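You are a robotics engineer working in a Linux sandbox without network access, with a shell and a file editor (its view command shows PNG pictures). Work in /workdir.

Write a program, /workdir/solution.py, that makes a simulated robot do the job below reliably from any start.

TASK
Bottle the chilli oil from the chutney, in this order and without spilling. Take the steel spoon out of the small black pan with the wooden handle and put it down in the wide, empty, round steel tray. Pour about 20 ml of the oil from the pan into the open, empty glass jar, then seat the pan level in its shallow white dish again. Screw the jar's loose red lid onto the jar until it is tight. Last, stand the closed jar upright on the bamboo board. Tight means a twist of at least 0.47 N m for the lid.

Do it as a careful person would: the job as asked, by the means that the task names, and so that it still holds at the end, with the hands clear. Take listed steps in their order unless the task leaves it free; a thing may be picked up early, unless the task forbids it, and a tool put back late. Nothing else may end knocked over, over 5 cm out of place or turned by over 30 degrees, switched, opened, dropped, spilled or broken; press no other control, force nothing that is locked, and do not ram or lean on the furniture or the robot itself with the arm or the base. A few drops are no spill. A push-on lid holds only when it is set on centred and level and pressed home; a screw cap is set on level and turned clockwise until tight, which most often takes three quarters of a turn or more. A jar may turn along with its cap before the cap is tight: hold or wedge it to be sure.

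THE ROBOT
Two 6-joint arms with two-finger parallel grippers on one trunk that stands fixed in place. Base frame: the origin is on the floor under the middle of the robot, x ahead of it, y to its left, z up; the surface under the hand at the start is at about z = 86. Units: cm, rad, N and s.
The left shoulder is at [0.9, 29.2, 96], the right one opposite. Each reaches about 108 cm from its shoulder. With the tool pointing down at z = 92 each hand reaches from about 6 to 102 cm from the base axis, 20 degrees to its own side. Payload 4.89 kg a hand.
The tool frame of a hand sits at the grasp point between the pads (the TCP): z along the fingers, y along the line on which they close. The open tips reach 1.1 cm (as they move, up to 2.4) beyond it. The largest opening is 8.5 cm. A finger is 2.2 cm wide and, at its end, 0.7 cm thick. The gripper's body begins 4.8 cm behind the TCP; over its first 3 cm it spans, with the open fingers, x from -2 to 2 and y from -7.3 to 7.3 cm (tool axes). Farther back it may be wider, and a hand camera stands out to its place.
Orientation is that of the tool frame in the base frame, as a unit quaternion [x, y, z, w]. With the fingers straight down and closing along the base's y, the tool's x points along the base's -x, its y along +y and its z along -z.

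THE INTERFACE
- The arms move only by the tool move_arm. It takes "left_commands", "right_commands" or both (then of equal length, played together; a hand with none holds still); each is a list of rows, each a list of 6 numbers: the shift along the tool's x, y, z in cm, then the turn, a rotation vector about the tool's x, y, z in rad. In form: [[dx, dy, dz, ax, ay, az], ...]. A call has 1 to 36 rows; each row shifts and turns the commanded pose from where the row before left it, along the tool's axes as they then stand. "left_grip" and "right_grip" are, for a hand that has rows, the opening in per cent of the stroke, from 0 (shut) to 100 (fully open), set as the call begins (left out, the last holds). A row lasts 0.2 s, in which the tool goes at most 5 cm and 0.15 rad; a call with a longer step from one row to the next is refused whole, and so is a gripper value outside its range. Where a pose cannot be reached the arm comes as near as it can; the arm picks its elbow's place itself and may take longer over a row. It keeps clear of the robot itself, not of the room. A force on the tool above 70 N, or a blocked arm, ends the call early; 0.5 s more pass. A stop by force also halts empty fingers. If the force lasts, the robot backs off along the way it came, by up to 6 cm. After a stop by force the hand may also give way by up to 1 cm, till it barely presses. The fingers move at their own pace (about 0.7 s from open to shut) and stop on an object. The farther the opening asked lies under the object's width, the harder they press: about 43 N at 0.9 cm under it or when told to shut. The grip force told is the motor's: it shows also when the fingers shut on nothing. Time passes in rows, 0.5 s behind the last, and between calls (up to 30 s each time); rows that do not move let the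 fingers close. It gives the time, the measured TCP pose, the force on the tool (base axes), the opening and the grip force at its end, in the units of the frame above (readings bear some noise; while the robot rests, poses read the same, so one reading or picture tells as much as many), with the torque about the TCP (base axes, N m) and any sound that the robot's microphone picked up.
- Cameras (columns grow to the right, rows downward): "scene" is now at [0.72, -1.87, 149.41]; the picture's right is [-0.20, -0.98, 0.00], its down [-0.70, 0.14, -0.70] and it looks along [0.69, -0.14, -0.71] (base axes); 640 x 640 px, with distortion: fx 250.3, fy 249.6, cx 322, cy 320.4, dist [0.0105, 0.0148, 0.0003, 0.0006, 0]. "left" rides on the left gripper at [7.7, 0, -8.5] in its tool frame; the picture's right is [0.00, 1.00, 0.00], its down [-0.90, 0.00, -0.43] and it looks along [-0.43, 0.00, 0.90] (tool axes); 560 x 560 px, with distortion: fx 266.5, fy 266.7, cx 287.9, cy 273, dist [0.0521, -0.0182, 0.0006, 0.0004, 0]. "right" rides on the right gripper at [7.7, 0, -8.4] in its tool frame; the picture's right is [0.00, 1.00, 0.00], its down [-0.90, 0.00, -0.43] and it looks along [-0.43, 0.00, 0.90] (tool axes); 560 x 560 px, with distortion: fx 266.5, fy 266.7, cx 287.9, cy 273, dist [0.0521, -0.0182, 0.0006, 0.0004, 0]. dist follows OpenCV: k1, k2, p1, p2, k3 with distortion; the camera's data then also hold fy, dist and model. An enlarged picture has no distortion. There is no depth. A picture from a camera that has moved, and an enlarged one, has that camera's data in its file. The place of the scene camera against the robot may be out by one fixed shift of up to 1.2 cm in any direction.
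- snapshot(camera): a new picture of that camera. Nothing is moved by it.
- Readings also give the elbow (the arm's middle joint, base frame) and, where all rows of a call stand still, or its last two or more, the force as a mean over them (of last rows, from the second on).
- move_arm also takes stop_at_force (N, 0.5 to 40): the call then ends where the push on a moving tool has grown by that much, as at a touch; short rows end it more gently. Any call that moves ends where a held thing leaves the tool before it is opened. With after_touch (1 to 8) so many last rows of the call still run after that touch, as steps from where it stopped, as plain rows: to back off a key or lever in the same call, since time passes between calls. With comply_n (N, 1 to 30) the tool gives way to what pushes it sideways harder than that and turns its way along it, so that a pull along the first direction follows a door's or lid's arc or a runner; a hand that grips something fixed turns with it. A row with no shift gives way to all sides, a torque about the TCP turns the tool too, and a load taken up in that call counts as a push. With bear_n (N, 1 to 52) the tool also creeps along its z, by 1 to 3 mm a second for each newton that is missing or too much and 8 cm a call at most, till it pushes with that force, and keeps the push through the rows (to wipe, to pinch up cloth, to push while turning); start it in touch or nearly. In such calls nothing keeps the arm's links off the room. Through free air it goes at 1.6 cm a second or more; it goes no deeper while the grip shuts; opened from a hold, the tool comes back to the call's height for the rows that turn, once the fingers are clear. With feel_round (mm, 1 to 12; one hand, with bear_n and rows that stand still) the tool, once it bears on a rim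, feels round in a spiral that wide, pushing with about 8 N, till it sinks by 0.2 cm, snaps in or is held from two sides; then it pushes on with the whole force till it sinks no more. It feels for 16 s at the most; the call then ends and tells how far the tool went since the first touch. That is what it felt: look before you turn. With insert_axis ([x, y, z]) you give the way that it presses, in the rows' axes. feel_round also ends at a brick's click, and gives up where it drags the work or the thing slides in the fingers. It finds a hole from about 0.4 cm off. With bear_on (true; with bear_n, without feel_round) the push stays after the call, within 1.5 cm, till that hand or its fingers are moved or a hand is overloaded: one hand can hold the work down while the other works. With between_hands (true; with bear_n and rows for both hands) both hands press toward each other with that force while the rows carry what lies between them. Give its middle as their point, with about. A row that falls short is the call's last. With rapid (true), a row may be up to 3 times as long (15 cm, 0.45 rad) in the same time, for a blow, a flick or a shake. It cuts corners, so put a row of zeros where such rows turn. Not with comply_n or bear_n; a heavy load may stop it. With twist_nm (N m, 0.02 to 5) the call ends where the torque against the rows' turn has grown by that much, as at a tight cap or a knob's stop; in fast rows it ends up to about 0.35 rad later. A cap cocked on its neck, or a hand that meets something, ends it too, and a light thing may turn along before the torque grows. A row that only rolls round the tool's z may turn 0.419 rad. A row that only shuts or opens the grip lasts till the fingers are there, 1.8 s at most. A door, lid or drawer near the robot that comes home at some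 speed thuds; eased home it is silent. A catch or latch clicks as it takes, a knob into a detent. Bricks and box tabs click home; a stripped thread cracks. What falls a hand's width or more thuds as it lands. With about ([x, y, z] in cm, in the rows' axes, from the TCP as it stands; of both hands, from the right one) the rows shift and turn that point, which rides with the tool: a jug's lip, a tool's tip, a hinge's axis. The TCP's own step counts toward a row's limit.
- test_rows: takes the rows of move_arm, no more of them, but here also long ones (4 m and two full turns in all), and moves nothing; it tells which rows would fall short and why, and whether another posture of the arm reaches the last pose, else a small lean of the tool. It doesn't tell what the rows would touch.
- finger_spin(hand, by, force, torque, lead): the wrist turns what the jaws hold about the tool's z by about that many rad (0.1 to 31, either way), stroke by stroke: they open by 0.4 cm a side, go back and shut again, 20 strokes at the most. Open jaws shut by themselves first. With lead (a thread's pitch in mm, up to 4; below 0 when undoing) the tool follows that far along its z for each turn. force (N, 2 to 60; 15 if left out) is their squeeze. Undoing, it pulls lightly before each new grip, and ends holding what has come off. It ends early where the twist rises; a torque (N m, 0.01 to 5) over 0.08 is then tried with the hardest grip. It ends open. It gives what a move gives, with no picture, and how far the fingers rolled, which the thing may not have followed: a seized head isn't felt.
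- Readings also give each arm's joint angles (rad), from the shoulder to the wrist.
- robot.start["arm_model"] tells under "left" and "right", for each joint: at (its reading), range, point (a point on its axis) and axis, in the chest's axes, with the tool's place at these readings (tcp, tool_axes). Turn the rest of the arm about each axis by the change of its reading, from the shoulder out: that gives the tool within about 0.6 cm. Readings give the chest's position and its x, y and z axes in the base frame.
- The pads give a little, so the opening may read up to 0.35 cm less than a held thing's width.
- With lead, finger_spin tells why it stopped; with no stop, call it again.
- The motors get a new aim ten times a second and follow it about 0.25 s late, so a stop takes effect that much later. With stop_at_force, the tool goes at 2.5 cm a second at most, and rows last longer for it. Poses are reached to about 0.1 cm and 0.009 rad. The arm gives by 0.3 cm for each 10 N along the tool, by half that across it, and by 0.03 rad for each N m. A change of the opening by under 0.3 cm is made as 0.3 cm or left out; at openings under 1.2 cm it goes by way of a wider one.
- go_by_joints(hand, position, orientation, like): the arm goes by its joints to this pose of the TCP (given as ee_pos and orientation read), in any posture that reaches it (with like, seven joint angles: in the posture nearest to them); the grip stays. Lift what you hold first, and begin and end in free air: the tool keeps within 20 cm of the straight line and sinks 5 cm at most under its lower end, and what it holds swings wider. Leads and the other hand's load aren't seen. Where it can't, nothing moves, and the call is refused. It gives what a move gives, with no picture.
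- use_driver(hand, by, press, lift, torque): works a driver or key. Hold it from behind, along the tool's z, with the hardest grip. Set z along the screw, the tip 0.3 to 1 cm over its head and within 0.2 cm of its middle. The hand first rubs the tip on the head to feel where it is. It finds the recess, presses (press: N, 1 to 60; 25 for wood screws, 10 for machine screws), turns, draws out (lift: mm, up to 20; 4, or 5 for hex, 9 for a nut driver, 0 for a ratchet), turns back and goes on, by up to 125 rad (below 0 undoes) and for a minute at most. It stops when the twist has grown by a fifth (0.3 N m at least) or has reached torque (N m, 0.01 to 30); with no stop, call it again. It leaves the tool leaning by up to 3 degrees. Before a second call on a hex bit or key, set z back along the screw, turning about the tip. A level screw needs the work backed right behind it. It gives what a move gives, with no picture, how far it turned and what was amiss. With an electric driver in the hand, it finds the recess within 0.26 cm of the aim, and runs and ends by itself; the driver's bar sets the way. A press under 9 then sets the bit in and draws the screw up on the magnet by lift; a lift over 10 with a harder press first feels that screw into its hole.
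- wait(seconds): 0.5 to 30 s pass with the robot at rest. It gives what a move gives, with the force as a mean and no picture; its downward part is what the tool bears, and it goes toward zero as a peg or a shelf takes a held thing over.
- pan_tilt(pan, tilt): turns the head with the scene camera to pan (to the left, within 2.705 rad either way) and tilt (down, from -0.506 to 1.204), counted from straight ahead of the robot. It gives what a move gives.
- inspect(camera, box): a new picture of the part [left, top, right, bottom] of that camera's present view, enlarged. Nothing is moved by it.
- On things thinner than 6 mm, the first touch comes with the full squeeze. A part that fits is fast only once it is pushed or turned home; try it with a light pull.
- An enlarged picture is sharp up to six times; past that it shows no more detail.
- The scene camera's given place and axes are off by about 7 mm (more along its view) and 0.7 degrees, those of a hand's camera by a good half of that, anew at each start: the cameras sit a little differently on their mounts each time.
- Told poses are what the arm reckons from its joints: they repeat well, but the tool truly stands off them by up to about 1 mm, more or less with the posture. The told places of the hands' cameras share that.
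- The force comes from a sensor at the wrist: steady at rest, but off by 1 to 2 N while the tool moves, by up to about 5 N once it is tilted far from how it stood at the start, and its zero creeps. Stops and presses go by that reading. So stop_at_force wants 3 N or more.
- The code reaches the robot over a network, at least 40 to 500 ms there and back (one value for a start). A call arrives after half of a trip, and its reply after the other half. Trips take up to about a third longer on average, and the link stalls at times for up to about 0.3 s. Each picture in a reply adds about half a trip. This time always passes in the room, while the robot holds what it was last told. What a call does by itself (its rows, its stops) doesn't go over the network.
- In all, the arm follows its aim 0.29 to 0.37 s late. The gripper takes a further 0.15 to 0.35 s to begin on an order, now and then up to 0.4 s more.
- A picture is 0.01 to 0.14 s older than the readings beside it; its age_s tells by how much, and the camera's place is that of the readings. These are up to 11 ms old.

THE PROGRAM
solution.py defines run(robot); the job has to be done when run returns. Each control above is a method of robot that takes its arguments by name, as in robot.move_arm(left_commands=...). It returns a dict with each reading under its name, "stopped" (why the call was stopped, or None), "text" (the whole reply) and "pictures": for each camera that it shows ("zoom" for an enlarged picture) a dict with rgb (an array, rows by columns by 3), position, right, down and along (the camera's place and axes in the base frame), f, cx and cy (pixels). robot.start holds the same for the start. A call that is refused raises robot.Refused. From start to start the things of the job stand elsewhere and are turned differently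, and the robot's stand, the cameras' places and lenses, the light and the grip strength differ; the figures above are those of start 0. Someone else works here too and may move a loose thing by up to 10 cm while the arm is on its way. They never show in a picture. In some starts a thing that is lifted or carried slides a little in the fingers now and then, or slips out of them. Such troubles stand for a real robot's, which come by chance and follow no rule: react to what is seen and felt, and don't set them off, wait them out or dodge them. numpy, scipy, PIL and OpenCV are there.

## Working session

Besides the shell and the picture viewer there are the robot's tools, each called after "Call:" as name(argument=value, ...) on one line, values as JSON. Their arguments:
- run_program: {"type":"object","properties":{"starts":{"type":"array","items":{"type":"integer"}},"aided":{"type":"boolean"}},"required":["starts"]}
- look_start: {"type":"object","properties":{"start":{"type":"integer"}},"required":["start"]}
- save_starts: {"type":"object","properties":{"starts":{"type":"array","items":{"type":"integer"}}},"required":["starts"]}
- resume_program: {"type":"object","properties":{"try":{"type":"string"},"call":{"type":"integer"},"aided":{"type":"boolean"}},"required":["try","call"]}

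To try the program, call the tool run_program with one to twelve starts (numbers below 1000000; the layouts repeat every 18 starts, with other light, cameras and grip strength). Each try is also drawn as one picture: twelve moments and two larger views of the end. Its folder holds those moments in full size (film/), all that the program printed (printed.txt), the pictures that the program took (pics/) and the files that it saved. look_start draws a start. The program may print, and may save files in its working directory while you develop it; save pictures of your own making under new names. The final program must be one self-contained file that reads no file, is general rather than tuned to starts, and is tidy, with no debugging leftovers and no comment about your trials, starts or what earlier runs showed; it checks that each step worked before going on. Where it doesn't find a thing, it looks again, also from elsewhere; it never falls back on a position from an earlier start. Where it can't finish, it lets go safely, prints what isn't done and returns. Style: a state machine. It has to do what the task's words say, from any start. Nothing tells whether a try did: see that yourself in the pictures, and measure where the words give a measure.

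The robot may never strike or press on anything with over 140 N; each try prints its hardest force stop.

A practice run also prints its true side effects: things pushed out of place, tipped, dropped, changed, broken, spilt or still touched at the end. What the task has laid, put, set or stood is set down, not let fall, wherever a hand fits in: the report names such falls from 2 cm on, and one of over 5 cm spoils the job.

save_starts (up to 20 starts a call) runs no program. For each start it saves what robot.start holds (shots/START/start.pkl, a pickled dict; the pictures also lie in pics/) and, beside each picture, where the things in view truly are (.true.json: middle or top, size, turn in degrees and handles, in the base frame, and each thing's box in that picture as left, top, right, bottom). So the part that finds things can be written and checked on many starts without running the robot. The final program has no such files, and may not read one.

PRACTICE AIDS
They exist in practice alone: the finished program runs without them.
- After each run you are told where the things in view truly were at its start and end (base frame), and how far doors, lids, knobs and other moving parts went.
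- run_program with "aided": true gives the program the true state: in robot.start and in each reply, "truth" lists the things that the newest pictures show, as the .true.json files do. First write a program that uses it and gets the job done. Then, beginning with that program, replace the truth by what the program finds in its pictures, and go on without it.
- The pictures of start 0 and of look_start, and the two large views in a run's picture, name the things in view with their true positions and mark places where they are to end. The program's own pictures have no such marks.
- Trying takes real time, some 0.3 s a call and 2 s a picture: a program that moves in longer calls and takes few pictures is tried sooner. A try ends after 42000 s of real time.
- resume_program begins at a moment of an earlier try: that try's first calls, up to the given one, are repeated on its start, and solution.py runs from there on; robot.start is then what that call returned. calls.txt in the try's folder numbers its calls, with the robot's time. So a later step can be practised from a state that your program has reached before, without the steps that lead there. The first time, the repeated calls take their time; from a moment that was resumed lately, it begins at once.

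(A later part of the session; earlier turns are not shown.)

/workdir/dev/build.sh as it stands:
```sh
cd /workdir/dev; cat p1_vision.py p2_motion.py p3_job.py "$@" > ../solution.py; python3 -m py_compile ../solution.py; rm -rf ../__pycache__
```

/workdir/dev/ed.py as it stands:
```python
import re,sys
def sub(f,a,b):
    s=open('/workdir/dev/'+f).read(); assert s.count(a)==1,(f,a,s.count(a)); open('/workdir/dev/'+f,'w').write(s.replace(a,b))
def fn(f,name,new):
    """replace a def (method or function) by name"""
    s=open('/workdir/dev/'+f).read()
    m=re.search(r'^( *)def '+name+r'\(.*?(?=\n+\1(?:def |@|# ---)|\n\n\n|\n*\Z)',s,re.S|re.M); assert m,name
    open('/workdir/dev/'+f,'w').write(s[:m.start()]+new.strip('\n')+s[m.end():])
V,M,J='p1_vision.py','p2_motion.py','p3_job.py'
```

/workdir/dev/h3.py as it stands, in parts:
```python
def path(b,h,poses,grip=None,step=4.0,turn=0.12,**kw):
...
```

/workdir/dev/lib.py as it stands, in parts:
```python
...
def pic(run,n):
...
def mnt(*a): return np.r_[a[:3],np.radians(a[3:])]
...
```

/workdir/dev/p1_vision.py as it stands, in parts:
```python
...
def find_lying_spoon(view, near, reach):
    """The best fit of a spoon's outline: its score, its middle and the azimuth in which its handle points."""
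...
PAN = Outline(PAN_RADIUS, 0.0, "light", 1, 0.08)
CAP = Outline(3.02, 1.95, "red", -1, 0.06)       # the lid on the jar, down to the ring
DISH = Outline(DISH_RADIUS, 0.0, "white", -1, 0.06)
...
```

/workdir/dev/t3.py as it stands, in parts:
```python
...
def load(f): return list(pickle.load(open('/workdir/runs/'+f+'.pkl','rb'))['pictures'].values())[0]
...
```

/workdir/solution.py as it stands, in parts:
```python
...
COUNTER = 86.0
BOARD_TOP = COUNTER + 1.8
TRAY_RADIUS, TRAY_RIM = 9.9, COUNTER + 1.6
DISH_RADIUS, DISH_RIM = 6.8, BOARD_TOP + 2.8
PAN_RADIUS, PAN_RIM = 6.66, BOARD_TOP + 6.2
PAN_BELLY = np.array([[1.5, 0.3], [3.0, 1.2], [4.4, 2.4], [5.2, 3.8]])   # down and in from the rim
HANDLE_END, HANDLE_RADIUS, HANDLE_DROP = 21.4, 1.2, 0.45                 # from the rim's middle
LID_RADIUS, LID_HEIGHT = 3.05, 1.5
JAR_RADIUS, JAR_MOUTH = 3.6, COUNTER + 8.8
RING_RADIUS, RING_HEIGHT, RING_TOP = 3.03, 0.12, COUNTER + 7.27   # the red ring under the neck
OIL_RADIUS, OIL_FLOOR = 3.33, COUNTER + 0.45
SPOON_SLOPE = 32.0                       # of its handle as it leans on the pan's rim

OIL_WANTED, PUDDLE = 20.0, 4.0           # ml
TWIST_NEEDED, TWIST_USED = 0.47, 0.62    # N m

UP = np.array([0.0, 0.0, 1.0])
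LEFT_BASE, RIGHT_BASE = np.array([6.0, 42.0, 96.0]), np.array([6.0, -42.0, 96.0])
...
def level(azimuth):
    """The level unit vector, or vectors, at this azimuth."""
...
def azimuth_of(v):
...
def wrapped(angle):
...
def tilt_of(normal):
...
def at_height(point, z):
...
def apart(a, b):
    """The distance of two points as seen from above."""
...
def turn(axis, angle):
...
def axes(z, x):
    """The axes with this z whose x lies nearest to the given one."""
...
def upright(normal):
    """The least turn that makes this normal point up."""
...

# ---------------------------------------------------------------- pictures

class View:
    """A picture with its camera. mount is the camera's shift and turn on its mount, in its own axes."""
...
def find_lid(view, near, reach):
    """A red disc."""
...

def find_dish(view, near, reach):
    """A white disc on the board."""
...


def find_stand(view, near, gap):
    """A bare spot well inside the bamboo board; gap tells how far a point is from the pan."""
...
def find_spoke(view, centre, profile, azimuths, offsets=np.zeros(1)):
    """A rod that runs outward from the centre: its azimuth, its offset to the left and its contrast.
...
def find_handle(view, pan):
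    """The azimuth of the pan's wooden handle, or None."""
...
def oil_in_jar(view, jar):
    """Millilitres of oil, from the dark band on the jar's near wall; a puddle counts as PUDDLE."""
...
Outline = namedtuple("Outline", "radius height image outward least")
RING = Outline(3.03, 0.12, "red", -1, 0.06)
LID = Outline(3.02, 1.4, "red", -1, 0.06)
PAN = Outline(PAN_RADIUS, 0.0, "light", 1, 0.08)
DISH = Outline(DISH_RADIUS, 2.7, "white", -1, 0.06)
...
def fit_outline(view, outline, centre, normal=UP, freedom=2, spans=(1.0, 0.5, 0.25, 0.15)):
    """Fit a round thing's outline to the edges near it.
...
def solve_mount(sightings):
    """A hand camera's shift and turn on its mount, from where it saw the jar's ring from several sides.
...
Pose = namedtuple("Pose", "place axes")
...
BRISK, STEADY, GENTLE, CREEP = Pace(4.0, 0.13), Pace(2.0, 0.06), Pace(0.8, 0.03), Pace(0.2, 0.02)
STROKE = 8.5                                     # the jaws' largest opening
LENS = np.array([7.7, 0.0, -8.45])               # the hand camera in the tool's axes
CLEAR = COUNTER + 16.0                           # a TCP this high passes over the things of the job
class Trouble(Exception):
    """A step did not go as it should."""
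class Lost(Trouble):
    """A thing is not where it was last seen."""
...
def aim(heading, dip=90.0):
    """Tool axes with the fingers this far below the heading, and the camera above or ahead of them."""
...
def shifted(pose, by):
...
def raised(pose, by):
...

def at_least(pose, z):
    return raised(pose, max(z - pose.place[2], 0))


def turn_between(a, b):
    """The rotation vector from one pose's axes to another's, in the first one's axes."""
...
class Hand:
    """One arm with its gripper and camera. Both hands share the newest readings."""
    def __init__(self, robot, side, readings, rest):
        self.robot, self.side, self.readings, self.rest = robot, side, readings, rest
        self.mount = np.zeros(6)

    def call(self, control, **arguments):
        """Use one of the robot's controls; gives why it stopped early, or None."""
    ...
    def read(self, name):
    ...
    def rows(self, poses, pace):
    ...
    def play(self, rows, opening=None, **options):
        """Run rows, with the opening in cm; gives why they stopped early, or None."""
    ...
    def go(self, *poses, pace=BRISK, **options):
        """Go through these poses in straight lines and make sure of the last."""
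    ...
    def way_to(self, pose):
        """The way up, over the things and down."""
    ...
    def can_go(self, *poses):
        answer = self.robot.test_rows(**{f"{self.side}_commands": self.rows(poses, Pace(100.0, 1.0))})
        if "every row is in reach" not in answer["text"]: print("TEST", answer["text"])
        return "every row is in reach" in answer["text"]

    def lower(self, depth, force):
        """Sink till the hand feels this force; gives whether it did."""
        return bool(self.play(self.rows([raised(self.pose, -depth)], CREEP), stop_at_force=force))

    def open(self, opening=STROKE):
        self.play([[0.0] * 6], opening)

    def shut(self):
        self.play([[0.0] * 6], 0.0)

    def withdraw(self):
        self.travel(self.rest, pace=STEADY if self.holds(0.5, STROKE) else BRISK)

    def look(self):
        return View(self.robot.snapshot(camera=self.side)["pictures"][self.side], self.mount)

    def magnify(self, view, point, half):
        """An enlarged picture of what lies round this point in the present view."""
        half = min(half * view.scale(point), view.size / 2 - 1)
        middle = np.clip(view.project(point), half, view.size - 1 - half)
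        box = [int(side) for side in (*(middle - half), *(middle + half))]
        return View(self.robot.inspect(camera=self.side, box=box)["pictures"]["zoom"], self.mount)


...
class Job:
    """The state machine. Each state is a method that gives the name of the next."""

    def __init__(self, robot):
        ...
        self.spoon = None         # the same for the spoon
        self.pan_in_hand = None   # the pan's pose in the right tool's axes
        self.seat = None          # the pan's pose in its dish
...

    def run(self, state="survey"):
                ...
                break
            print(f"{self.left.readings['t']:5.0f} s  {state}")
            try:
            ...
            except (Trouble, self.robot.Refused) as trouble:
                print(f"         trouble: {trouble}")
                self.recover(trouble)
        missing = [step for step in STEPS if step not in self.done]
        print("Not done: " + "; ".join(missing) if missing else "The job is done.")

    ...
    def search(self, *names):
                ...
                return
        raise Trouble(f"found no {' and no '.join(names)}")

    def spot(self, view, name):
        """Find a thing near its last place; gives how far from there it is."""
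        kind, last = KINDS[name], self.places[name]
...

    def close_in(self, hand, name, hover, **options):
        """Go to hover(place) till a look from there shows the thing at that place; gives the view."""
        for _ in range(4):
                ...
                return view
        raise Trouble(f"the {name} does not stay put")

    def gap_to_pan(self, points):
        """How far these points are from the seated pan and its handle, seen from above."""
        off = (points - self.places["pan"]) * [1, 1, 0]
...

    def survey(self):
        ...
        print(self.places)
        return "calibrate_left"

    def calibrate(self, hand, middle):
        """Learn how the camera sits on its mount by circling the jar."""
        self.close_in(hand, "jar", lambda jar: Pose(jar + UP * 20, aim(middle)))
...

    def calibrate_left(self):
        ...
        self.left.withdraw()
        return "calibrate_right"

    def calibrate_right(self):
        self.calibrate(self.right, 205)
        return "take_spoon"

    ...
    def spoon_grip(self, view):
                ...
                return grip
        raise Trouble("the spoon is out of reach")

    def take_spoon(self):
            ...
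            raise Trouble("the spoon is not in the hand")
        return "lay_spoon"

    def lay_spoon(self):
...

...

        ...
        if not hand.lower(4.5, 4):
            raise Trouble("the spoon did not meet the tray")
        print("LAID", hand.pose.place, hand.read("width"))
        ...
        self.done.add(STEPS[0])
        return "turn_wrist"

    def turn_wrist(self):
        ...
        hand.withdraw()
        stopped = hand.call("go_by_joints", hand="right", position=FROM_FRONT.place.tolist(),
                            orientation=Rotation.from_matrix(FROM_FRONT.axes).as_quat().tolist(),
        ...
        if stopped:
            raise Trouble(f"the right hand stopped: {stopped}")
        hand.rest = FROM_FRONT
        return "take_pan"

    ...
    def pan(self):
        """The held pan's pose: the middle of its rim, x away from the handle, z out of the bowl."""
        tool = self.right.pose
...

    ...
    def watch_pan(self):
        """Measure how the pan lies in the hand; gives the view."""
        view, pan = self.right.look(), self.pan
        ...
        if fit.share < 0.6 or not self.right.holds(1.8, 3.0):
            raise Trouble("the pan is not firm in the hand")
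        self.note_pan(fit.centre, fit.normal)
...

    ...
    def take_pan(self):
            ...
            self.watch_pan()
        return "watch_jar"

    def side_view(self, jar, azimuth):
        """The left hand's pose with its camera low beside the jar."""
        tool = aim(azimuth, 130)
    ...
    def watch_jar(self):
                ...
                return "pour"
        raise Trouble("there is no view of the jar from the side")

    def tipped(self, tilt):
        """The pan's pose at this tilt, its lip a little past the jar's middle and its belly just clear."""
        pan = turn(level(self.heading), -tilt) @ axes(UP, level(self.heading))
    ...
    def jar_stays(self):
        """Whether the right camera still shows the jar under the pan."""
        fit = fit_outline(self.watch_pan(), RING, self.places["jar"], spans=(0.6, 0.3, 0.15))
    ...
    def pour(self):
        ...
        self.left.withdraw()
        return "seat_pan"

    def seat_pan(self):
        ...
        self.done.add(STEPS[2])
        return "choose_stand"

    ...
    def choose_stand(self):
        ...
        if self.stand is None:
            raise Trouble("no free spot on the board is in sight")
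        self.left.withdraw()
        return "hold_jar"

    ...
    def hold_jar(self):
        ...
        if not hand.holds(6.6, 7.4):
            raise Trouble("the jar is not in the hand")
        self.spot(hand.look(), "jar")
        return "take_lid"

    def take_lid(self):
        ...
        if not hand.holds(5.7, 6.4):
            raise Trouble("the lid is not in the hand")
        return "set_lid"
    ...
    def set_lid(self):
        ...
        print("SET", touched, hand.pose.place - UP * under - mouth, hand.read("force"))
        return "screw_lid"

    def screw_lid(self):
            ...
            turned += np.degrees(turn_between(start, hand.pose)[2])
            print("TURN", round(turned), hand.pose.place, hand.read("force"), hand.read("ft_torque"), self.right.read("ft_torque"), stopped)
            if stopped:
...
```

View /tmp/m.png

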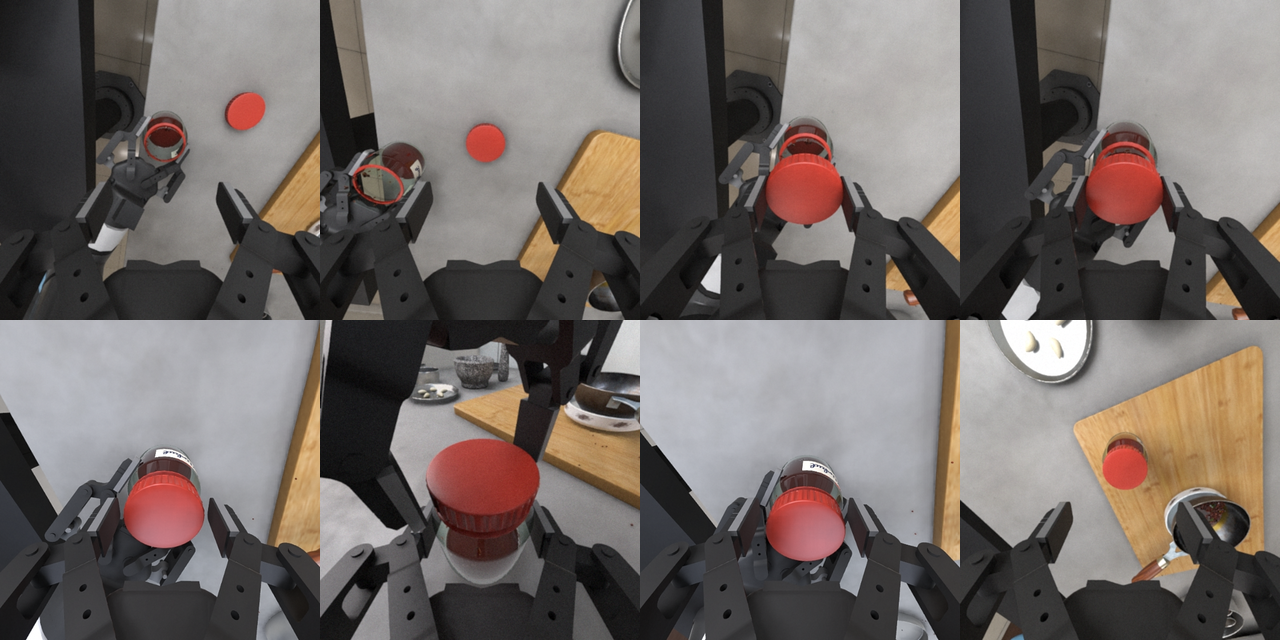

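```bash
cd /workdir/dev; cat > /tmp/e.py <<'EOF'
exec(open('/workdir/dev/ed.py').read())
sub(V,'CAP = Outline(3.02, 1.95,','CAP = Outline(3.02, 2.1,')
sub(V,'''LID_RADIUS, LID_HEIGHT = 3.05, 1.5
JAR_RADIUS, JAR_MOUTH = 3.6, COUNTER + 8.8
RING_RADIUS, RING_HEIGHT, RING_TOP = 3.03, 0.12, COUNTER + 7.27   # the red ring under the neck
''','''JAR_RADIUS, JAR_MOUTH = 3.6, COUNTER + 8.8
RING_TOP = COUNTER + 7.27                # the red ring under the jar's neck
LID_LOOSE, LID_SET, LID_TIGHT = COUNTER + 1.5, COUNTER + 9.33, COUNTER + 9.05   # heights of its top
THREAD_PITCH = 0.4
''')
sub(V,'TWIST_NEEDED, TWIST_USED = 0.47, 0.62    # N m','TWIST_SNUG, TWIST_ENOUGH, TWIST_WANTED = 0.25, 0.57, 0.68   # N m')
sub(V,'OIL_WANTED, PUDDLE = 20.0, 4.0           # ml','OIL_WANTED, OIL_LEEWAY, PUDDLE = 20.0, 3.5, 4.0             # ml')
sub(M,'''        if "every row is in reach" not in answer["text"]: print("TEST", answer["text"])
''','')
sub(M,'''        self.mount = np.zeros(6)
''','''        self.mount = np.zeros(6)
        self.taken = None         # the pose in which the jaws last took something
''')
fn(M,'lower','''
    def lower(self, depth, force):
        """Sink till the hand feels this force; gives whether it did."""
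        stopped = self.play(self.rows([raised(self.pose, -depth)], CREEP), stop_at_force=force)
        if stopped and not self.holds(0.0, STROKE) and self.read("grasp_force") > 8:
            raise Trouble(f"the {self.side} hand stopped: {stopped}")
        return bool(stopped)
''')
fn(M,'lower','''
    def lower(self, depth, force):
        """Sink till the hand feels this force; gives whether it did."""
        stopped = self.play(self.rows([raised(self.pose, -depth)], CREEP), stop_at_force=force)
        if stopped and "force" not in stopped:
            raise Trouble(f"the {self.side} hand stopped: {stopped}")
        return bool(stopped)
''')
fn(M,'holds','''
    def holds(self, widths=(0.1, STROKE)):
        """Whether the jaws press on something of a width in this range."""
        return widths[0] < self.read("width") < widths[1] and self.read("grasp_force") > 8
''')
fn(M,'shut','''
    def shut(self, opening=0.0):
        self.play([[0.0] * 6], opening)
        self.taken = self.pose
''')
fn(M,'withdraw','''
    def withdraw(self):
        self.travel(self.rest, pace=STEADY if self.holds() else BRISK)

    def put_back(self):
        """Set what the jaws hold down where they took it, let go and leave."""
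        if self.holds():
            if np.linalg.norm(self.pose.place - self.taken.place) > 1.0:
                self.travel(raised(self.taken, 1.5), pace=STEADY)
                self.lower(2.0, 5)
            self.open(self.read("width") + 2)
        self.withdraw()
''')
sub(M,'''def at_least(pose, z):''','''def overhead(point, tool, height):
    """The pose with the camera straight above this point, and the TCP this much higher than it."""
    return Pose(point + UP * height - tool[:, 0] * LENS[0], tool)


def at_least(pose, z):''')
EOF
python3 /tmp/e.py
cat > p3_job.py <<'EOF'


# ---------------------------------------------------------------- the job

Kind = namedtuple("Kind", "find outline height height_varies")
KINDS = {"jar": Kind(find_jar, RING, RING_TOP, False),
         "lid": Kind(find_lid, LID, LID_LOOSE, True),
         "closed jar": Kind(find_lid, CAP, LID_SET, True),
         "pan": Kind(find_pan, PAN, PAN_RIM, True),
         "dish": Kind(find_dish, DISH, DISH_RIM, False),
         "tray": Kind(find_tray, None, TRAY_RIM, False)}

SPOON_WIDTH, HANDLE_WIDTH, LID_WIDTH, JAR_WIDTH = (0.1, 2.0), (1.8, 3.0), (5.7, 6.4), (6.6, 7.4)
SPOON_PROFILE = [(3.5, -2.0, 0.35), (6.5, 0.1, 0.45), (9.2, 1.85, 0.7), (11.3, 2.9, 0.7)]
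SPOON_GRIP, SPOON_RISE = 9.2, 1.85       # from the middle of the pan's rim
SPOON_REACH = 6.0                        # from the spoon's middle to where it is held
SPOON_PINCH = 0.9                        # this opening holds it lightly, so that it does not flip
HANDLE_GRIP, HANDLE_DIP = 12.7, 39.0     # held so, the handle's tail bears on the palm
LID_UNDER_TCP, LID_OPENING = 0.45, 7.4
WRIST_SWING = 74.0                       # of one stroke on the lid, clear of the other hand
GIVE = 0.025                             # cm that the wrist gives way for each N while it screws

# The right arm works from above on the spoon, then turns its wrist over to work from the front.
FROM_ABOVE = Pose(np.array([45.0, -32.0, 118.0]), aim(200))
FROM_FRONT = Pose(np.array([55.0, -32.0, 112.0]), aim(20, HANDLE_DIP))
FRONT_JOINTS = np.radians([-19, -4, 0, 101, -40, -61, -27])

GOALS = SPOON_LAID, OIL_POURED, PAN_SEATED, LID_SCREWED, JAR_STOOD = (
    "spoon in the tray", "about 20 ml of oil in the jar", "pan level in its dish", "lid tight", "jar on the board")
MOST_VISITS = 6


class Job:
    """The state machine. Each state is a method that gives the name of the next."""

    def __init__(self, robot):
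        self.robot = robot
        readings = dict(robot.start)
        self.left = Hand(robot, "left", readings, Pose(np.array([36.0, 40.0, 118.0]), aim(120)))
        self.right = Hand(robot, "right", readings, FROM_ABOVE)
        self.places = {}          # the middle of each thing's top, as last seen
        self.done = set()
        self.handle = None        # the azimuth in which the pan's handle points
        self.spoon = None         # the same for the spoon
        self.heading = None       # of the right hand at its present work
        self.pan_in_hand = None   # the pan's pose in the right tool's axes
        self.seat = None          # the pan's pose in its dish
        self.tilt = 24.0          # the most that the pan has been tilted
        self.oil = 0.0            # ml in the jar
        self.poured = False
        self.turned = 0.0         # how far the lid has been screwed on
        self.stand = None         # the jar's place on the board

    def run(self, state="survey"):
        """Step through the states. A state that meets trouble is entered anew."""
        visits, lost = Counter(), None
        while state != "end" and visits[state] < MOST_VISITS:
            visits[state] += 1
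            print(f"{self.left.readings['t']:5.0f} s  {state}")
            try:
                if lost:
                    self.search(lost)
                    lost = None
                state = self.step(state)
            except (Trouble, self.robot.Refused) as trouble:
                print(f"         {trouble}")
                lost = trouble.name if isinstance(trouble, Lost) else None
        if state != "end":
            self.give_up()
        missing = [goal for goal in GOALS if goal not in self.done]
        print("Not done: " + "; ".join(missing) if missing else "The job is done.")

    def step(self, state):
        return getattr(self, state)()

    def give_up(self):
        for let_go in self.level_pan, self.left.put_back, self.release_jar, self.right.put_back:
            try:
                let_go()
            except (Trouble, self.robot.Refused) as trouble:
                print(f"         {trouble}")

    # ------------------------------------------------------------ finding things

    def search(self, *names):
        """Find things on the counter with the head's camera, the hands out of its way."""
        self.level_pan()
        self.left.withdraw()
        self.release_jar()
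        self.right.withdraw()
        for pan in 0.0, 0.5, -0.5:
            self.robot.pan_tilt(pan=pan, tilt=0.8)
            view = View(self.robot.snapshot(camera="scene")["pictures"]["scene"])
            found = {name: KINDS[name].find(view, self.places[name], 25) if name in self.places
                     else KINDS[name].find(view, np.array([55, 0, KINDS[name].height]), 52) for name in names}
            self.places.update({name: place for name, place in found.items() if place is not None})
            names = [name for name in names if found[name] is None]
            if not names:
                return
        raise Trouble(f"found no {' and no '.join(names)}")

    def spot(self, view, name):
        """Find a thing near its last place; gives how far from there it is."""
        kind, last = KINDS[name], self.places[name]
        place = kind.find(view, last, 14)
        if place is None:
            raise Lost(name)
        if kind.outline:
            fit = fit_outline(view, kind.outline, place)
            if kind.height_varies:
                fit = fit_outline(view, kind.outline, fit.centre, freedom=3, spans=(0.5, 0.25, 0.15))
            if fit.share < 0.3:
                raise Lost(name)
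            place = fit.centre
        self.places[name] = place
        return apart(place, last)

    def close_in(self, hand, name, hover, **options):
        """Go to hover(place) till a look from there shows the thing at that place; gives the view."""
        for _ in range(4):
            hand.travel(hover(self.places[name]), **options)
            view = hand.look()
            if self.spot(view, name) < 1.5:
                return view
        raise Trouble(f"the {name} does not stay put")

    def confirm(self, hand, name):
        """Take a last look at a thing before touching it; gives the view."""
        view = hand.look()
        if self.spot(view, name) > 1.0:
            raise Trouble(f"the {name} has moved")
        return view

    def gap_to_pan(self, points):
        """How far these points are from the seated pan and its handle, seen from above."""
        off = (points - self.places["pan"]) * [1, 1, 0]
        along = np.clip(off @ level(self.handle), 0, HANDLE_END)
        return np.minimum(np.linalg.norm(off, axis=-1) - PAN_RADIUS,
                          np.linalg.norm(off - along[..., None] * level(self.handle), axis=-1) - HANDLE_RADIUS)

    def survey(self):
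        self.search("pan", "jar", "lid", "tray")
        return "calibrate_left"

    def calibrate(self, hand, middle):
        """Learn how the camera sits on its mount by circling the jar."""
        self.close_in(hand, "jar", lambda jar: Pose(jar + UP * 20, aim(middle)))
        sightings = []
        for azimuth, height in (middle, 20), (middle - 90, 9), (middle, 9), (middle + 90, 9):
            hand.go(Pose(self.places["jar"] + UP * height, aim(azimuth)))
            view = hand.look()
            self.spot(view, "jar")
            close = hand.magnify(view, self.places["jar"], 5.0)
            sightings.append((View(close.picture), fit_outline(close, RING, self.places["jar"], freedom=3).centre))
        hand.go(Pose(self.places["jar"] + UP * 15, aim(middle)))
        mount, misfit = solve_mount(sightings)
        if misfit > 0.25:
            raise Trouble("the views of the jar do not agree")
        hand.mount = mount

    def calibrate_left(self):
        self.calibrate(self.left, 120)
        self.left.withdraw()
        return "calibrate_right"

    def calibrate_right(self):
        self.calibrate(self.right, 205)
        return "take_spoon"

    # ------------------------------------------------------------ the spoon

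    def note_handle(self, view):
        handle = find_handle(view, self.places["pan"])
        if handle is None:
            raise Lost("pan")
        self.handle = handle

    def spoon_grip(self, view):
        """The pose in which the jaws take the spoon that leans in the pan by its handle's edges, or None."""
        pan = self.places["pan"]
        azimuths = self.handle + np.arange(25, 335, 1.0)
        self.spoon, offset, contrast = find_spoke(view, pan, SPOON_PROFILE, azimuths, np.arange(-2, 2.1, 0.2))
        if contrast < 0.7:
            return None
        self.heading = self.spoon + 180
        point = pan + level(self.spoon) * SPOON_GRIP + level(self.spoon + 90) * offset + UP * SPOON_RISE
        square = aim(self.heading, 90 - SPOON_SLOPE)
        outward = -np.sign(level(self.spoon + 90) @ (point - RIGHT_BASE))
        for lean in 0, 3, 6, 12:
            tool = turn(square[:, 0], lean * outward) @ square
            grip = Pose(point - tool[:, 2] * 1.5, tool)
            if self.right.can_go(shifted(grip, -7.5 * tool[:, 2]), grip, raised(grip, 8)):
                return grip
        raise Trouble("the spoon is out of reach")

    def take_spoon(self):
        hand = self.right
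        if hand.holds(SPOON_WIDTH):
            return "lay_spoon"
        view = self.close_in(hand, "pan", lambda pan: Pose(pan + [-10, -4, 15], aim(200, 100)), opening=3.8)
        self.note_handle(view)
        self.places.setdefault("spoon", self.places["pan"])
        grip = self.spoon_grip(view)
        if grip:
            hand.travel(shifted(grip, -7 * grip.axes[:, 2]))
            grip = self.spoon_grip(self.confirm(hand, "pan"))
        if not grip:
            return "look_for_spoon"
        hand.go(shifted(grip, -4.5 * grip.axes[:, 2]), pace=STEADY)
        hand.go(grip, pace=GENTLE, stop_at_force=6)
        hand.shut(SPOON_PINCH)
        self.places["spoon"] = grip.place
        hand.go(raised(grip, 7), pace=GENTLE)
        return "lay_spoon"

    def lying_spoon(self, view, near, reach):
        """The spoon as it lies on the counter or the board, or None."""
        fits = [find_lying_spoon(view, at_height(near, surface + 0.8), reach) for surface in (COUNTER, BOARD_TOP)]
        fit = max(fits, key=lambda fit: fit.score)
        bowl = fit.middle - level(fit.azimuth) * 5
        return fit if fit.score > 0.42 and apart(bowl, self.places["pan"]) > PAN_RADIUS else None

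    def look_for_spoon(self):
        """Look round the place where the spoon left the hand, then along its way to the tray."""
        pan, tray = self.places["pan"], self.places["tray"]
        for near in self.places["spoon"], (2 * pan + tray) / 3, (pan + 2 * tray) / 3:
            self.right.travel(overhead(at_height(near, CLEAR), aim(200), 3), opening=3.0)
            fit = self.lying_spoon(self.right.look(), near, 15)
            if fit:
                self.places["spoon"], self.spoon = fit.middle, fit.azimuth
                return "pick_up_spoon"
        return "take_spoon"

    def pick_up_spoon(self):
        hand = self.right
        if hand.holds(SPOON_WIDTH):
            return "lay_spoon"
        self.heading = 110 + (self.spoon - 110) % 180
        hand.travel(overhead(self.places["spoon"], aim(self.heading), 11), opening=3.0)
        fit = self.lying_spoon(hand.look(), self.places["spoon"], 4)
        if not fit:
            return "look_for_spoon"
        self.spoon = fit.azimuth
        self.heading += wrapped(2 * (fit.azimuth - self.heading)) / 2
        above = Pose(at_height(fit.middle + level(self.spoon) * SPOON_REACH, BOARD_TOP + 4), aim(self.heading, 88))
        hand.go(raised(above, 7), above, pace=STEADY, stop_at_force=6)
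        if not hand.lower(4.5, 4):
            raise Trouble("the fingers met nothing beside the spoon")
        hand.go(raised(hand.pose, 0.3), pace=CREEP)
        hand.shut(SPOON_PINCH)
        hand.go(raised(hand.pose, 4), pace=GENTLE)
        return "lay_spoon"

    def lay_spoon(self):
        hand = self.right
        if not hand.holds(SPOON_WIDTH):
            self.places["spoon"] = hand.pose.place
            return "look_for_spoon"

        def over(tray, height=13):
            return Pose(tray + level(self.spoon) * SPOON_REACH + UP * height, aim(self.heading, 88))

        self.close_in(hand, "tray", over, pace=STEADY)
        hand.go(over(self.places["tray"], 4), pace=STEADY)
        self.confirm(hand, "tray")
        if not hand.lower(4.5, 4):
            raise Trouble("the spoon did not meet the tray")
        hand.open(3.0)
        hand.go(raised(hand.pose, 5), overhead(self.places["tray"], aim(self.heading), 14))
        view = hand.look()
        self.spot(view, "tray")
        if find_lying_spoon(view, at_height(self.places["tray"], COUNTER + 1), 3).score < 0.25:
            raise Trouble("the spoon is not in the tray")
        self.done.add(SPOON_LAID)
        return "turn_wrist"

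    def turn_wrist(self):
        hand = self.right
        hand.withdraw()
        stopped = hand.call("go_by_joints", hand="right", position=FROM_FRONT.place.tolist(),
                            orientation=Rotation.from_matrix(FROM_FRONT.axes).as_quat().tolist(),
                            like=FRONT_JOINTS.tolist())
        if stopped:
            raise Trouble(f"the right hand stopped: {stopped}")
        hand.rest = FROM_FRONT
        return "take_pan"

    # ------------------------------------------------------------ the pan

    def handle_grip(self, pan):
        tool = aim(self.handle + 180, HANDLE_DIP)
        return Pose(pan + level(self.handle) * HANDLE_GRIP - UP * HANDLE_DROP + tool[:, 2] * 1.0, tool)

    @property
    def holds_pan(self):
        return self.pan_in_hand is not None and self.right.holds(HANDLE_WIDTH)

    @property
    def pan(self):
        """The held pan's pose: the middle of its rim, x away from the handle, z out of the bowl."""
        tool = self.right.pose
        return Pose(tool.place + tool.axes @ self.pan_in_hand.place, tool.axes @ self.pan_in_hand.axes)

    def tool_for(self, pan):
        tool = pan.axes @ self.pan_in_hand.axes.T
        return Pose(pan.place - tool @ self.pan_in_hand.place, tool)

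    def note_pan(self, centre, normal):
        tool = self.right.pose
        self.pan_in_hand = Pose((centre - tool.place) @ tool.axes, tool.axes.T @ axes(normal, tool.axes[:, 2]))

    def watch_pan(self):
        """Measure how the pan lies in the hand; gives the view."""
        view, pan = self.right.look(), self.pan
        fit = fit_outline(view, PAN, pan.place, pan.axes[:, 2], 5, (2.0, 1.0, 0.5, 0.25, 0.15))
        if fit.share < 0.6 or not self.holds_pan:
            raise Trouble("the pan is not firm in the hand")
        self.note_pan(fit.centre, fit.normal)
        return view

    def carry_pan(self, *poses, pace=STEADY, **options):
        self.right.go(*[self.tool_for(pose) for pose in poses], pace=pace, **options)

    def level_pan(self):
        if self.holds_pan and tilt_of(self.pan.axes[:, 2]) > 15:
            self.tip_to(0, STEADY)

    def hover_pan(self):
        """Hold the pan level above its seat; gives the view from there."""
        self.level_pan()
        hover = raised(self.seat, 8)
        self.carry_pan(at_least(self.pan, hover.place[2]), hover)
        return self.watch_pan()

    def take_pan(self):
        hand = self.right
        if not self.holds_pan:
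            if self.pan_in_hand is not None:
                self.places["pan"], self.pan_in_hand = at_height(self.pan.place, PAN_RIM), None
            self.note_handle(self.close_in(hand, "pan", lambda pan: raised(self.handle_grip(pan), 7), opening=4.7))
            lying = Pose(self.places["pan"], axes(UP, -level(self.handle)))
            if self.seat is None:
                self.seat, self.places["dish"] = lying, at_height(lying.place, DISH_RIM)
            grip = self.handle_grip(lying.place)
            hand.go(raised(grip, 5), pace=STEADY)
            self.confirm(hand, "pan")
            hand.go(grip, pace=GENTLE, stop_at_force=8)
            hand.shut()
            self.note_pan(lying.place, UP)
            self.watch_pan()
            for height in 1.5, 3.5:
                self.carry_pan(raised(lying, height), pace=GENTLE)
                self.watch_pan()
        return "seat_pan" if self.poured else "watch_jar"

    def side_view(self, jar, azimuth):
        """The left hand's pose with its camera low beside the jar."""
        tool = aim(azimuth, 130)
        return Pose(at_height(jar, COUNTER + 6.5) + level(azimuth) * 21 - tool @ LENS, tool)

    def watch_jar(self):
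        hand = self.left
        if not self.holds_pan:
            return "take_pan"
        self.hover_pan()
        self.close_in(hand, "jar", lambda jar: Pose(jar + level(90) * 6 + UP * 13, aim(90, 105)))
        jar = self.places["jar"]
        for azimuth in 80, 60, 100, 40, 120:
            pose = self.side_view(jar, azimuth)
            if apart(jar + level(azimuth) * 6, self.places["lid"]) > 6 and hand.can_go(*hand.way_to(pose)):
                hand.go(at_least(pose, CLEAR), raised(pose, 4))
                hand.go(pose, pace=GENTLE, stop_at_force=6)
                self.heading = azimuth_of(jar - RIGHT_BASE) + 5
                return "pour"
        raise Trouble("there is no view of the jar from the side")

    def tipped(self, tilt):
        """The pan's pose at this tilt, its lip a little past the jar's middle and its belly just clear."""
        pan = turn(level(self.heading), -tilt) @ axes(UP, level(self.heading))
        belly = (PAN_BELLY @ [np.cos(np.radians(tilt)), -np.sin(np.radians(tilt))]).max()
        height = JAR_MOUTH + max(belly, 0.3) + 0.5 + 0.04 * max(35 - tilt, 0)
        lip = at_height(self.places["jar"], height) + level(self.heading + 90) * 0.7
        return Pose(lip - pan[:, 1] * (PAN_RADIUS + 0.1), pan)

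    def tip_to(self, tilt, pace):
        now = tilt_of(self.pan.axes[:, 2])
        tilts = np.linspace(now, tilt, int(abs(tilt - now) / 6) + 2)[1:]
        self.carry_pan(*[self.tipped(t) for t in tilts], pace=pace)

    def jar_stays(self):
        """Whether the right camera still shows the jar under the pan."""
        fit = fit_outline(self.watch_pan(), RING, self.places["jar"], spans=(0.6, 0.3, 0.15))
        if fit.share < 0.35 or apart(fit.centre, self.places["jar"]) > 0.8:
            return False
        self.places["jar"] = fit.centre
        return True

    def gauge_oil(self, side, pause):
        self.left.call("wait", seconds=pause)
        jar = self.places["jar"]
        return oil_in_jar(self.left.magnify(side, at_height(jar, OIL_FLOOR + 1), 4.5), jar)

    def pour(self):
        """Tilt the pan by small steps till the level in the jar has risen enough."""
        if not self.holds_pan:
            return "take_pan"
        self.level_pan()
        side = self.left.look()
        self.carry_pan(at_least(self.pan, self.tipped(0).place[2]), self.tipped(0))
        if not self.jar_stays():
            return "watch_jar"
        self.tip_to(max(self.tilt - 8, 24), STEADY)
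        while self.oil < OIL_WANTED and self.tilt < 85:
            if not self.jar_stays():
                return "watch_jar"
            self.tilt += np.clip((OIL_WANTED + 1 - self.oil) / 4.5, 0.8, 3.0 if self.oil else 3.5)
            self.tip_to(self.tilt, GENTLE)
            for _ in range(4):
                before, self.oil = self.oil, max(self.oil, self.gauge_oil(side, 1.5))
                if self.oil < before + 0.8 or self.oil >= OIL_WANTED:
                    break
        self.tip_to(self.tilt - 15, STEADY)
        readings = [self.gauge_oil(side, pause) for pause in (2.5, 0.5)]
        self.tip_to(0, STEADY)
        self.oil = np.median(readings + [self.gauge_oil(side, 0.5)])
        print(f"         {self.oil:.0f} ml of oil are in the jar")
        if self.oil < OIL_WANTED - OIL_LEEWAY and self.tilt < 85:
            return "pour"
        self.poured = True
        if abs(self.oil - OIL_WANTED) <= 1.5 * OIL_LEEWAY:
            self.done.add(OIL_POURED)
        return "seat_pan"

    def seat_pan(self):
        hand = self.right
        if not self.holds_pan:
            return "take_pan"
        dish = fit_outline(self.hover_pan(), DISH, self.places["dish"], spans=(1.2, 0.6, 0.3, 0.2))
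        if dish.share < 0.15 or apart(dish.centre, self.places["dish"]) > 1.2:
            return "find_dish"
        self.carry_pan(raised(self.seat, 3), pace=GENTLE)
        self.watch_pan()
        self.carry_pan(raised(self.seat, 2), pace=GENTLE)
        hand.lower(2.1, 9)
        if self.pan.place[2] > self.seat.place[2] + 0.5:
            return "find_dish"
        hand.open(4.7)
        self.pan_in_hand = None
        return "check_pan"

    def find_dish(self):
        self.hover_pan()
        self.right.withdraw()
        self.close_in(self.left, "dish", lambda dish: Pose(dish + level(150) * 9 + UP * 15, aim(150, 105)))
        self.left.withdraw()
        self.seat = Pose(at_height(self.places["dish"], self.seat.place[2]), self.seat.axes)
        return "seat_pan"

    def check_pan(self):
        self.places["pan"] = self.seat.place
        self.right.go(raised(self.handle_grip(self.seat.place), 7), pace=STEADY)
        fit = fit_outline(self.right.look(), PAN, self.seat.place, freedom=5)
        if (fit.share < 0.6 or tilt_of(fit.normal) > 3.5 or apart(fit.centre, self.places["dish"]) > 1.5
                or fit.centre[2] > PAN_RIM + 0.7):
            return "take_pan"
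        self.done.add(PAN_SEATED)
        self.right.withdraw()
        return "choose_stand"

    # ------------------------------------------------------------ the lid

    def choose_stand(self):
        for offset in [-10, 16, 20], [-14, 6, 24]:
            self.left.travel(Pose(self.places["pan"] + offset, aim(140)))
            self.stand = find_stand(self.left.look(), at_height(self.places["pan"], BOARD_TOP), self.gap_to_pan)
            if self.stand is not None:
                return "stand_jar" if LID_SCREWED in self.done else "take_lid"
        raise Trouble("no free spot on the board is in sight")

    def lift_by_top(self, name, azimuth):
        """Take the lid from above, be it loose or on the jar, and lift it a little."""
        hand, tool = self.left, aim(azimuth)
        self.close_in(hand, name, lambda top: overhead(top, tool, 12), opening=STROKE)
        hand.go(Pose(self.places[name] + UP * 10, tool), Pose(self.places[name] + UP * 3.5, tool))
        self.confirm(hand, name)
        grip = at_least(Pose(self.places[name] + UP * LID_UNDER_TCP, tool), LID_LOOSE + LID_UNDER_TCP)
        hand.go(grip, pace=GENTLE, stop_at_force=6)
        hand.shut()
        hand.go(raised(grip, 2.5), pace=GENTLE)

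    def take_lid(self):
        hand = self.left
        if not hand.holds(LID_WIDTH):
            self.close_in(hand, "lid", lambda lid: overhead(lid, aim(200), 13), opening=STROKE)
            if apart(self.places["lid"], self.places["jar"]) < 5.5 and self.places["lid"][2] < JAR_MOUTH:
                raise Lost("lid")
            self.lift_by_top("lid", 110 + (azimuth_of(self.places["jar"] - self.places["lid"]) - 110) % 180)
        return "set_lid"

    def set_lid(self):
        hand = self.left
        if not hand.holds(LID_WIDTH):
            return "check_lid"
        tool = aim(azimuth_of(hand.taken.axes[:, 0]))
        view = self.close_in(hand, "jar", lambda jar: overhead(jar, tool, 6), pace=STEADY)
        lid = fit_outline(view, LID, hand.pose.place - UP * LID_UNDER_TCP, freedom=5)
        if lid.share < 0.6:
            raise Trouble("the lid is not firm in the hand")
        straighten = upright(lid.normal if tilt_of(lid.normal) > 2.5 else UP)
        held = Pose(straighten @ (hand.pose.place - lid.centre), straighten @ tool)
        neck = at_height(self.places["jar"], LID_SET)
        hand.go(shifted(held, neck + UP * 3), pace=STEADY)
        lid = fit_outline(hand.look(), LID, hand.pose.place - held.place, freedom=3)
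        held = Pose(hand.pose.place - lid.centre, held.axes)
        hand.go(shifted(held, neck + UP * 1.5), pace=GENTLE)
        if not hand.lower(2.3, 5) or hand.pose.place[2] - held.place[2] > LID_SET + 0.55:
            raise Trouble("the lid did not slip over the jar's neck")
        hand.open(LID_OPENING)
        return "check_lid"

    def check_lid(self):
        """See whether the lid sits level on the jar, askew on it, or has fallen."""
        hand, neck = self.left, at_height(self.places["jar"], LID_SET)
        self.places["lid"] = at_height(hand.pose.place, LID_LOOSE)
        hand.travel(overhead(neck, aim(azimuth_of(hand.pose.axes[:, 0])), 6), opening=STROKE)
        view = hand.look()
        top = find_lid(view, neck, 3)
        fit = top is not None and fit_outline(view, LID, top, freedom=3)
        if not fit or fit.share < 0.4 or fit.centre[2] < JAR_MOUTH - 0.5:
            return "take_lid"
        self.places["lid"] = self.places["closed jar"] = fit.centre
        if apart(fit.centre, neck) > 0.8 or fit.centre[2] > LID_SET + 0.5:
            return "take_lid"
        self.turned = 0.0
        return "hold_jar"

    def jar_grip(self, jar, height=0.0):
        """The right hand's pose round the jar, or this much higher on the way there."""
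        return Pose(at_height(jar, COUNTER + 4.35 + height) - level(self.heading) * (0.4 + height / 3),
                    aim(self.heading, 19))

    def hold_jar(self):
        hand = self.right
        self.left.withdraw()
        self.heading = azimuth_of(self.places["closed jar"] - RIGHT_BASE)
        self.close_in(hand, "closed jar", lambda jar: self.jar_grip(jar, 12), opening=STROKE)
        hand.go(self.jar_grip(self.places["closed jar"], 7), pace=STEADY)
        self.confirm(hand, "closed jar")
        jar = self.places["closed jar"]
        hand.go(self.jar_grip(jar, 6), self.jar_grip(jar), pace=GENTLE, stop_at_force=5)
        hand.shut()
        if not hand.holds(JAR_WIDTH):
            raise Trouble("the jar is not in the hand")
        self.places["jar"] = at_height(jar, RING_TOP)
        return "screw_lid"

    def release_jar(self):
        if self.right.holds(JAR_WIDTH):
            self.right.open()
            self.right.go(shifted(self.right.pose, UP * 2 - level(self.heading) * 8), pace=STEADY)
            self.right.withdraw()

    def grip_lid(self, axis, way):
        """Take a new grip on the jar's lid, for a stroke to the right (1) or to the left (-1)."""
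        hand = self.left
        grip = Pose(at_height(axis, LID_SET + 0.3), aim(self.heading + way * WRIST_SWING / 2))
        if hand.holds():
            hand.open(LID_OPENING)
        hand.go(grip)
        hand.go(grip, pace=GENTLE)        # opening jaws let the wrist yield, so the first try falls aside
        hand.shut()
        if not hand.holds(LID_WIDTH):
            raise Trouble("the lid is not in the hand")

    def turn_lid(self, angle, **options):
        """Turn the lid along its thread; gives whether the turn was stopped."""
        hand, count = self.left, int(abs(angle) / 3) + 1
        start = hand.pose
        stopped = hand.play([[0, 0, THREAD_PITCH * angle / 360 / count, 0, 0, np.radians(angle) / count]] * count,
                            **options)
        self.turned += np.degrees(turn_between(start, hand.pose)[2])
        return bool(stopped)

    def screw_lid(self):
        hand = self.left
        if not self.right.holds(JAR_WIDTH):
            return "hold_jar"
        if hand.holds():
            hand.open(LID_OPENING)
        tool = aim(self.heading + WRIST_SWING / 2)
        self.close_in(hand, "closed jar", lambda top: overhead(top, tool, 8), opening=LID_OPENING)
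        axis = self.places["closed jar"].copy()
        hand.go(Pose(axis + UP * 5, tool), pace=STEADY)
        unloaded = hand.read("force")
        hand.go(Pose(axis + UP * 0.6, tool), pace=GENTLE, stop_at_force=6)
        snug = False
        while not snug and self.turned < 720:
            self.grip_lid(axis, 1)
            snug = self.turn_lid(WRIST_SWING, twist_nm=TWIST_SNUG)
            axis += GIVE * (hand.read("force") - unloaded) * (not snug)
        self.places["closed jar"] = at_height(axis, LID_TIGHT)
        if snug and self.turned > 120:
            return "tighten_lid"
        return "unscrew_lid"

    def unscrew_lid(self):
        """The lid jams early or never bites, so it has to be set anew."""
        self.turned = min(self.turned, 120)
        while self.turned > -30:
            self.grip_lid(self.places["closed jar"], -1)
            if self.turn_lid(-WRIST_SWING):
                raise Trouble("the lid does not turn back")
        self.left.open(LID_OPENING)
        self.release_jar()
        self.places["lid"] = at_height(self.places["closed jar"], LID_SET)
        return "take_lid"

    def tighten_lid(self):
        """Go on by small steps till the twist, read at rest, is well over what is asked."""
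        hand = self.left
        self.grip_lid(self.places["closed jar"], 1)
        slack, twists = hand.read("ft_torque")[2], [0.0]
        while max(twists) < TWIST_WANTED and len(twists) < 20 and len(twists) - np.argmax(twists) < 5:
            self.turn_lid(2.0)
            twists.append(hand.read("ft_torque")[2] - slack)
        print(f"         the lid took {max(twists):.2f} N m after {self.turned:.0f} degrees")
        if max(twists) < TWIST_ENOUGH:
            raise Trouble("the lid is not tight yet")
        self.done.add(LID_SCREWED)
        return "stand_jar"

    # ------------------------------------------------------------ the closed jar

    def way_to_stand(self, jar):
        """The shortest way with one corner that keeps the jar clear of the pan; gives the corner."""
        corners = (jar + self.stand) / 2 + np.arange(0, 25, 2.0)[:, None, None] * level(np.arange(0, 360, 30))
        shares = np.linspace(0, 1, 20)[:, None]
        for corner in corners.reshape(-1, 3):
            way = np.r_[jar + shares * (corner - jar), corner + shares * (self.stand - corner)]
            if self.gap_to_pan(way).min() > min(JAR_RADIUS + 3, self.gap_to_pan(jar) - 0.1):
                return corner
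        raise Trouble("there is no way round the pan")

    def stand_jar(self):
        hand = self.left
        self.release_jar()
        if not hand.holds(LID_WIDTH):
            return "check_jar"
        on_board = LID_TIGHT + BOARD_TOP - COUNTER + 0.55
        start = at_least(hand.pose, on_board + 1.2)
        hand.go(start, pace=GENTLE)
        corner = self.way_to_stand(start.place)
        hand.go(*[Pose(at_height(point, start.place[2]), start.axes) for point in (corner, self.stand)], pace=STEADY)
        if not hand.lower(start.place[2] - on_board + 1.0, 4):
            raise Trouble("the jar did not meet the board")
        hand.open()
        return "check_jar"

    def check_jar(self):
        """See whether the closed jar stands on the board, and take it up again if it does not."""
        hand = self.left
        if not hand.holds(LID_WIDTH):
            on_board = LID_TIGHT + BOARD_TOP - COUNTER
            self.places["closed jar"] = at_height(hand.pose.place, on_board)
            azimuth = azimuth_of(hand.pose.axes[:, 0])
            self.close_in(hand, "closed jar", lambda top: overhead(top, aim(azimuth), 7), opening=STROKE)
            top = self.places["closed jar"]
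            if apart(top, self.stand) < 2.5 and abs(top[2] - on_board) < 0.7:
                self.done.add(JAR_STOOD)
                hand.withdraw()
                return "end"
            self.lift_by_top("closed jar", azimuth)
        return "stand_jar"


def run(robot):
    Job(robot).run()
EOF
cat > tail.py <<'EOF'


import pickle, glob
RESUME = None
def log(*a, to='log.txt'):
    with open(to, 'a') as f: f.write(' '.join(str(round(float(x), 2)) if isinstance(x, (float, np.floating)) else str(x) for x in a) + '\n')
def print(*a):
    log(*a); log(*a, to='trace.txt')
def trace(*a): log('      ', *a, to='trace.txt')
class Counting:
    def __init__(s, robot, n=0): s._r, s.n = robot, n
    def __getattr__(s, k):
        v = getattr(s._r, k)
        if k in ('start', 'Refused'): return v
        def f(**a):
            s.n += 1
            r = v(**a)
            if k == 'test_rows':
                if 'every row is in reach' not in r['text']: print('   TEST', r['text'][:200])
                return r
            if k == 'move_arm':
                h = 'left' if 'left_commands' in a else 'right'
                trace(s.n, r['t'], h[0].upper(), len(a[h + '_commands']), np.array(r[h + '_ee_pos']), 'F', np.array(r[h + '_force']), 'Tz', r[h + '_ft_torque'][2], 'w', r[h + '_width'], r[h + '_grasp_force'], (r['stopped'] or '')[:75])
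            if any(w in r['text'] for w in ('short', 'heard', 'sound', 'thud', 'click', 'crack', 'left the')):
                print('   TEXT', s.n, [l[:150] for l in r['text'].split('\n') if not l.startswith(('left_', 'right_', 'chest', 'head', 'left joints', 'right joints'))])
            return r
        return f
def traced(name, show):
    f = globals()[name]
    def g(*a, **k):
        r = f(*a, **k); trace(name, *show(a, k, r)); return r
    globals()[name] = g
NAMES = {RING: 'ring', LID: 'lid', CAP: 'cap', PAN: 'pan', DISH: 'dish'}
traced('fit_outline', lambda a, k, r: (NAMES[a[1]], k.get('freedom', a[4] if len(a) > 4 else 2), r.centre, 'd', r.centre - a[2], 'tilt', tilt_of(r.normal), 'share', r.share))
traced('find_handle', lambda a, k, r: (r,))
traced('find_spoke', lambda a, k, r: r)
traced('find_lying_spoon', lambda a, k, r: r)
traced('find_stand', lambda a, k, r: (r,))
traced('oil_in_jar', lambda a, k, r: (r,))
traced('solve_mount', lambda a, k, r: (r[0][:3], np.degrees(r[0][3:]), r[1]))
def dump(job, name):
    d = {k: v for k, v in job.__dict__.items() if k not in ('robot', 'left', 'right')}
    d['hands'] = {h.side: {k: v for k, v in h.__dict__.items() if k not in ('robot', 'readings')} for h in (job.left, job.right)}
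    pickle.dump(plain(d), open(f'state_{job.robot.n:03d}_{name}.pkl', 'wb'))
    trace('places', {k: v.round(1).tolist() for k, v in job.places.items()}, 'tilt', job.tilt)
def plain(v):
    if isinstance(v, tuple) and hasattr(v, '_fields'): return ('NT', type(v).__name__, [plain(x) for x in v])
    if isinstance(v, dict) and not isinstance(v, Counter): return {k: plain(x) for k, x in v.items()}
    return v
def rich(v):
    if isinstance(v, tuple) and v and isinstance(v[0], str) and v[0] == 'NT': return globals()[v[1]](*[rich(x) for x in v[2]])
    if isinstance(v, dict) and not isinstance(v, Counter): return {k: rich(x) for k, x in v.items()}
    return v
def restored(robot, path):
    job = Job(Counting(robot, int(path.split('state_')[1][:3])))
    job.left.call('wait', seconds=0.5)
    d = rich(pickle.load(open(path, 'rb')))
    for h in job.left, job.right: h.__dict__.update(d['hands'][h.side])
    del d['hands']; job.__dict__.update(d)
    return job
_step = Job.step
def step(job, state):
    dump(job, state)
    return _step(job, state)
Job.step = step
def run(robot):
    np.set_printoptions(precision=2, suppress=True, linewidth=200)
    if RESUME: restored(robot, glob.glob('/workdir/runs/' + RESUME[0] + '*')[0]).run(RESUME[1])
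    else: Job(Counting(robot)).run()
EOF
sh build.sh tail.py; python3 -m pyflakes ../solution.py 2>&1 | head; grep -n "LID_HEIGHT\|LID_RADIUS\|RING_RADIUS\|RING_HEIGHT" p?_*.py | grep -v old
cat > /tmp/t.py <<'EOF'
exec(open('/workdir/dev/lib.py').read())
import os
for run,m,dish in [('012_start9',mnt(-0.02,0.13,0.12,-0.01,0.08,0.04),[77.42,0.09,90.6]),('012_start1',mnt(-0.29,0.01,0.75,0.11,0.05,0.08),[87.44,4.89,90.6]),('012_start13',mnt(0.11,-0.07,-0.46,0.09,0.02,-0.01),[77.07,-4.92,90.6])]:
    for f in sorted(glob.glob(f'/workdir/runs/{run}/pics/1[5-9]*_right.png')):
        v=View(pic(f,0),m)
        if abs(v.place[2]-114)<2 and apart(v.place,dish)<16:
            r=fit_outline(v,DISH,np.array(dish),spans=(1.2,.6,.3,.2)); print(run,f[-13:],v.place,r.centre-dish,r.share)
EOF
python3 /tmp/t.py
```

```text
python3.13: No module named pyflakes
012_start9 168_right.png [ 64.79  -6.19 112.44] [0.13 0.48 0.  ] 0.4083333333333333
012_start9 179_right.png [ 64.82  -6.2  112.51] [0.18 0.52 0.  ] 0.44166666666666665
012_start13 183_right.png [ 64.19 -11.86 112.47] [0.05 0.38 0.  ] 0.45
012_start13 194_right.png [ 65.09 -11.64 112.55] [0.08 0.39 0.  ] 0.4666666666666667
```

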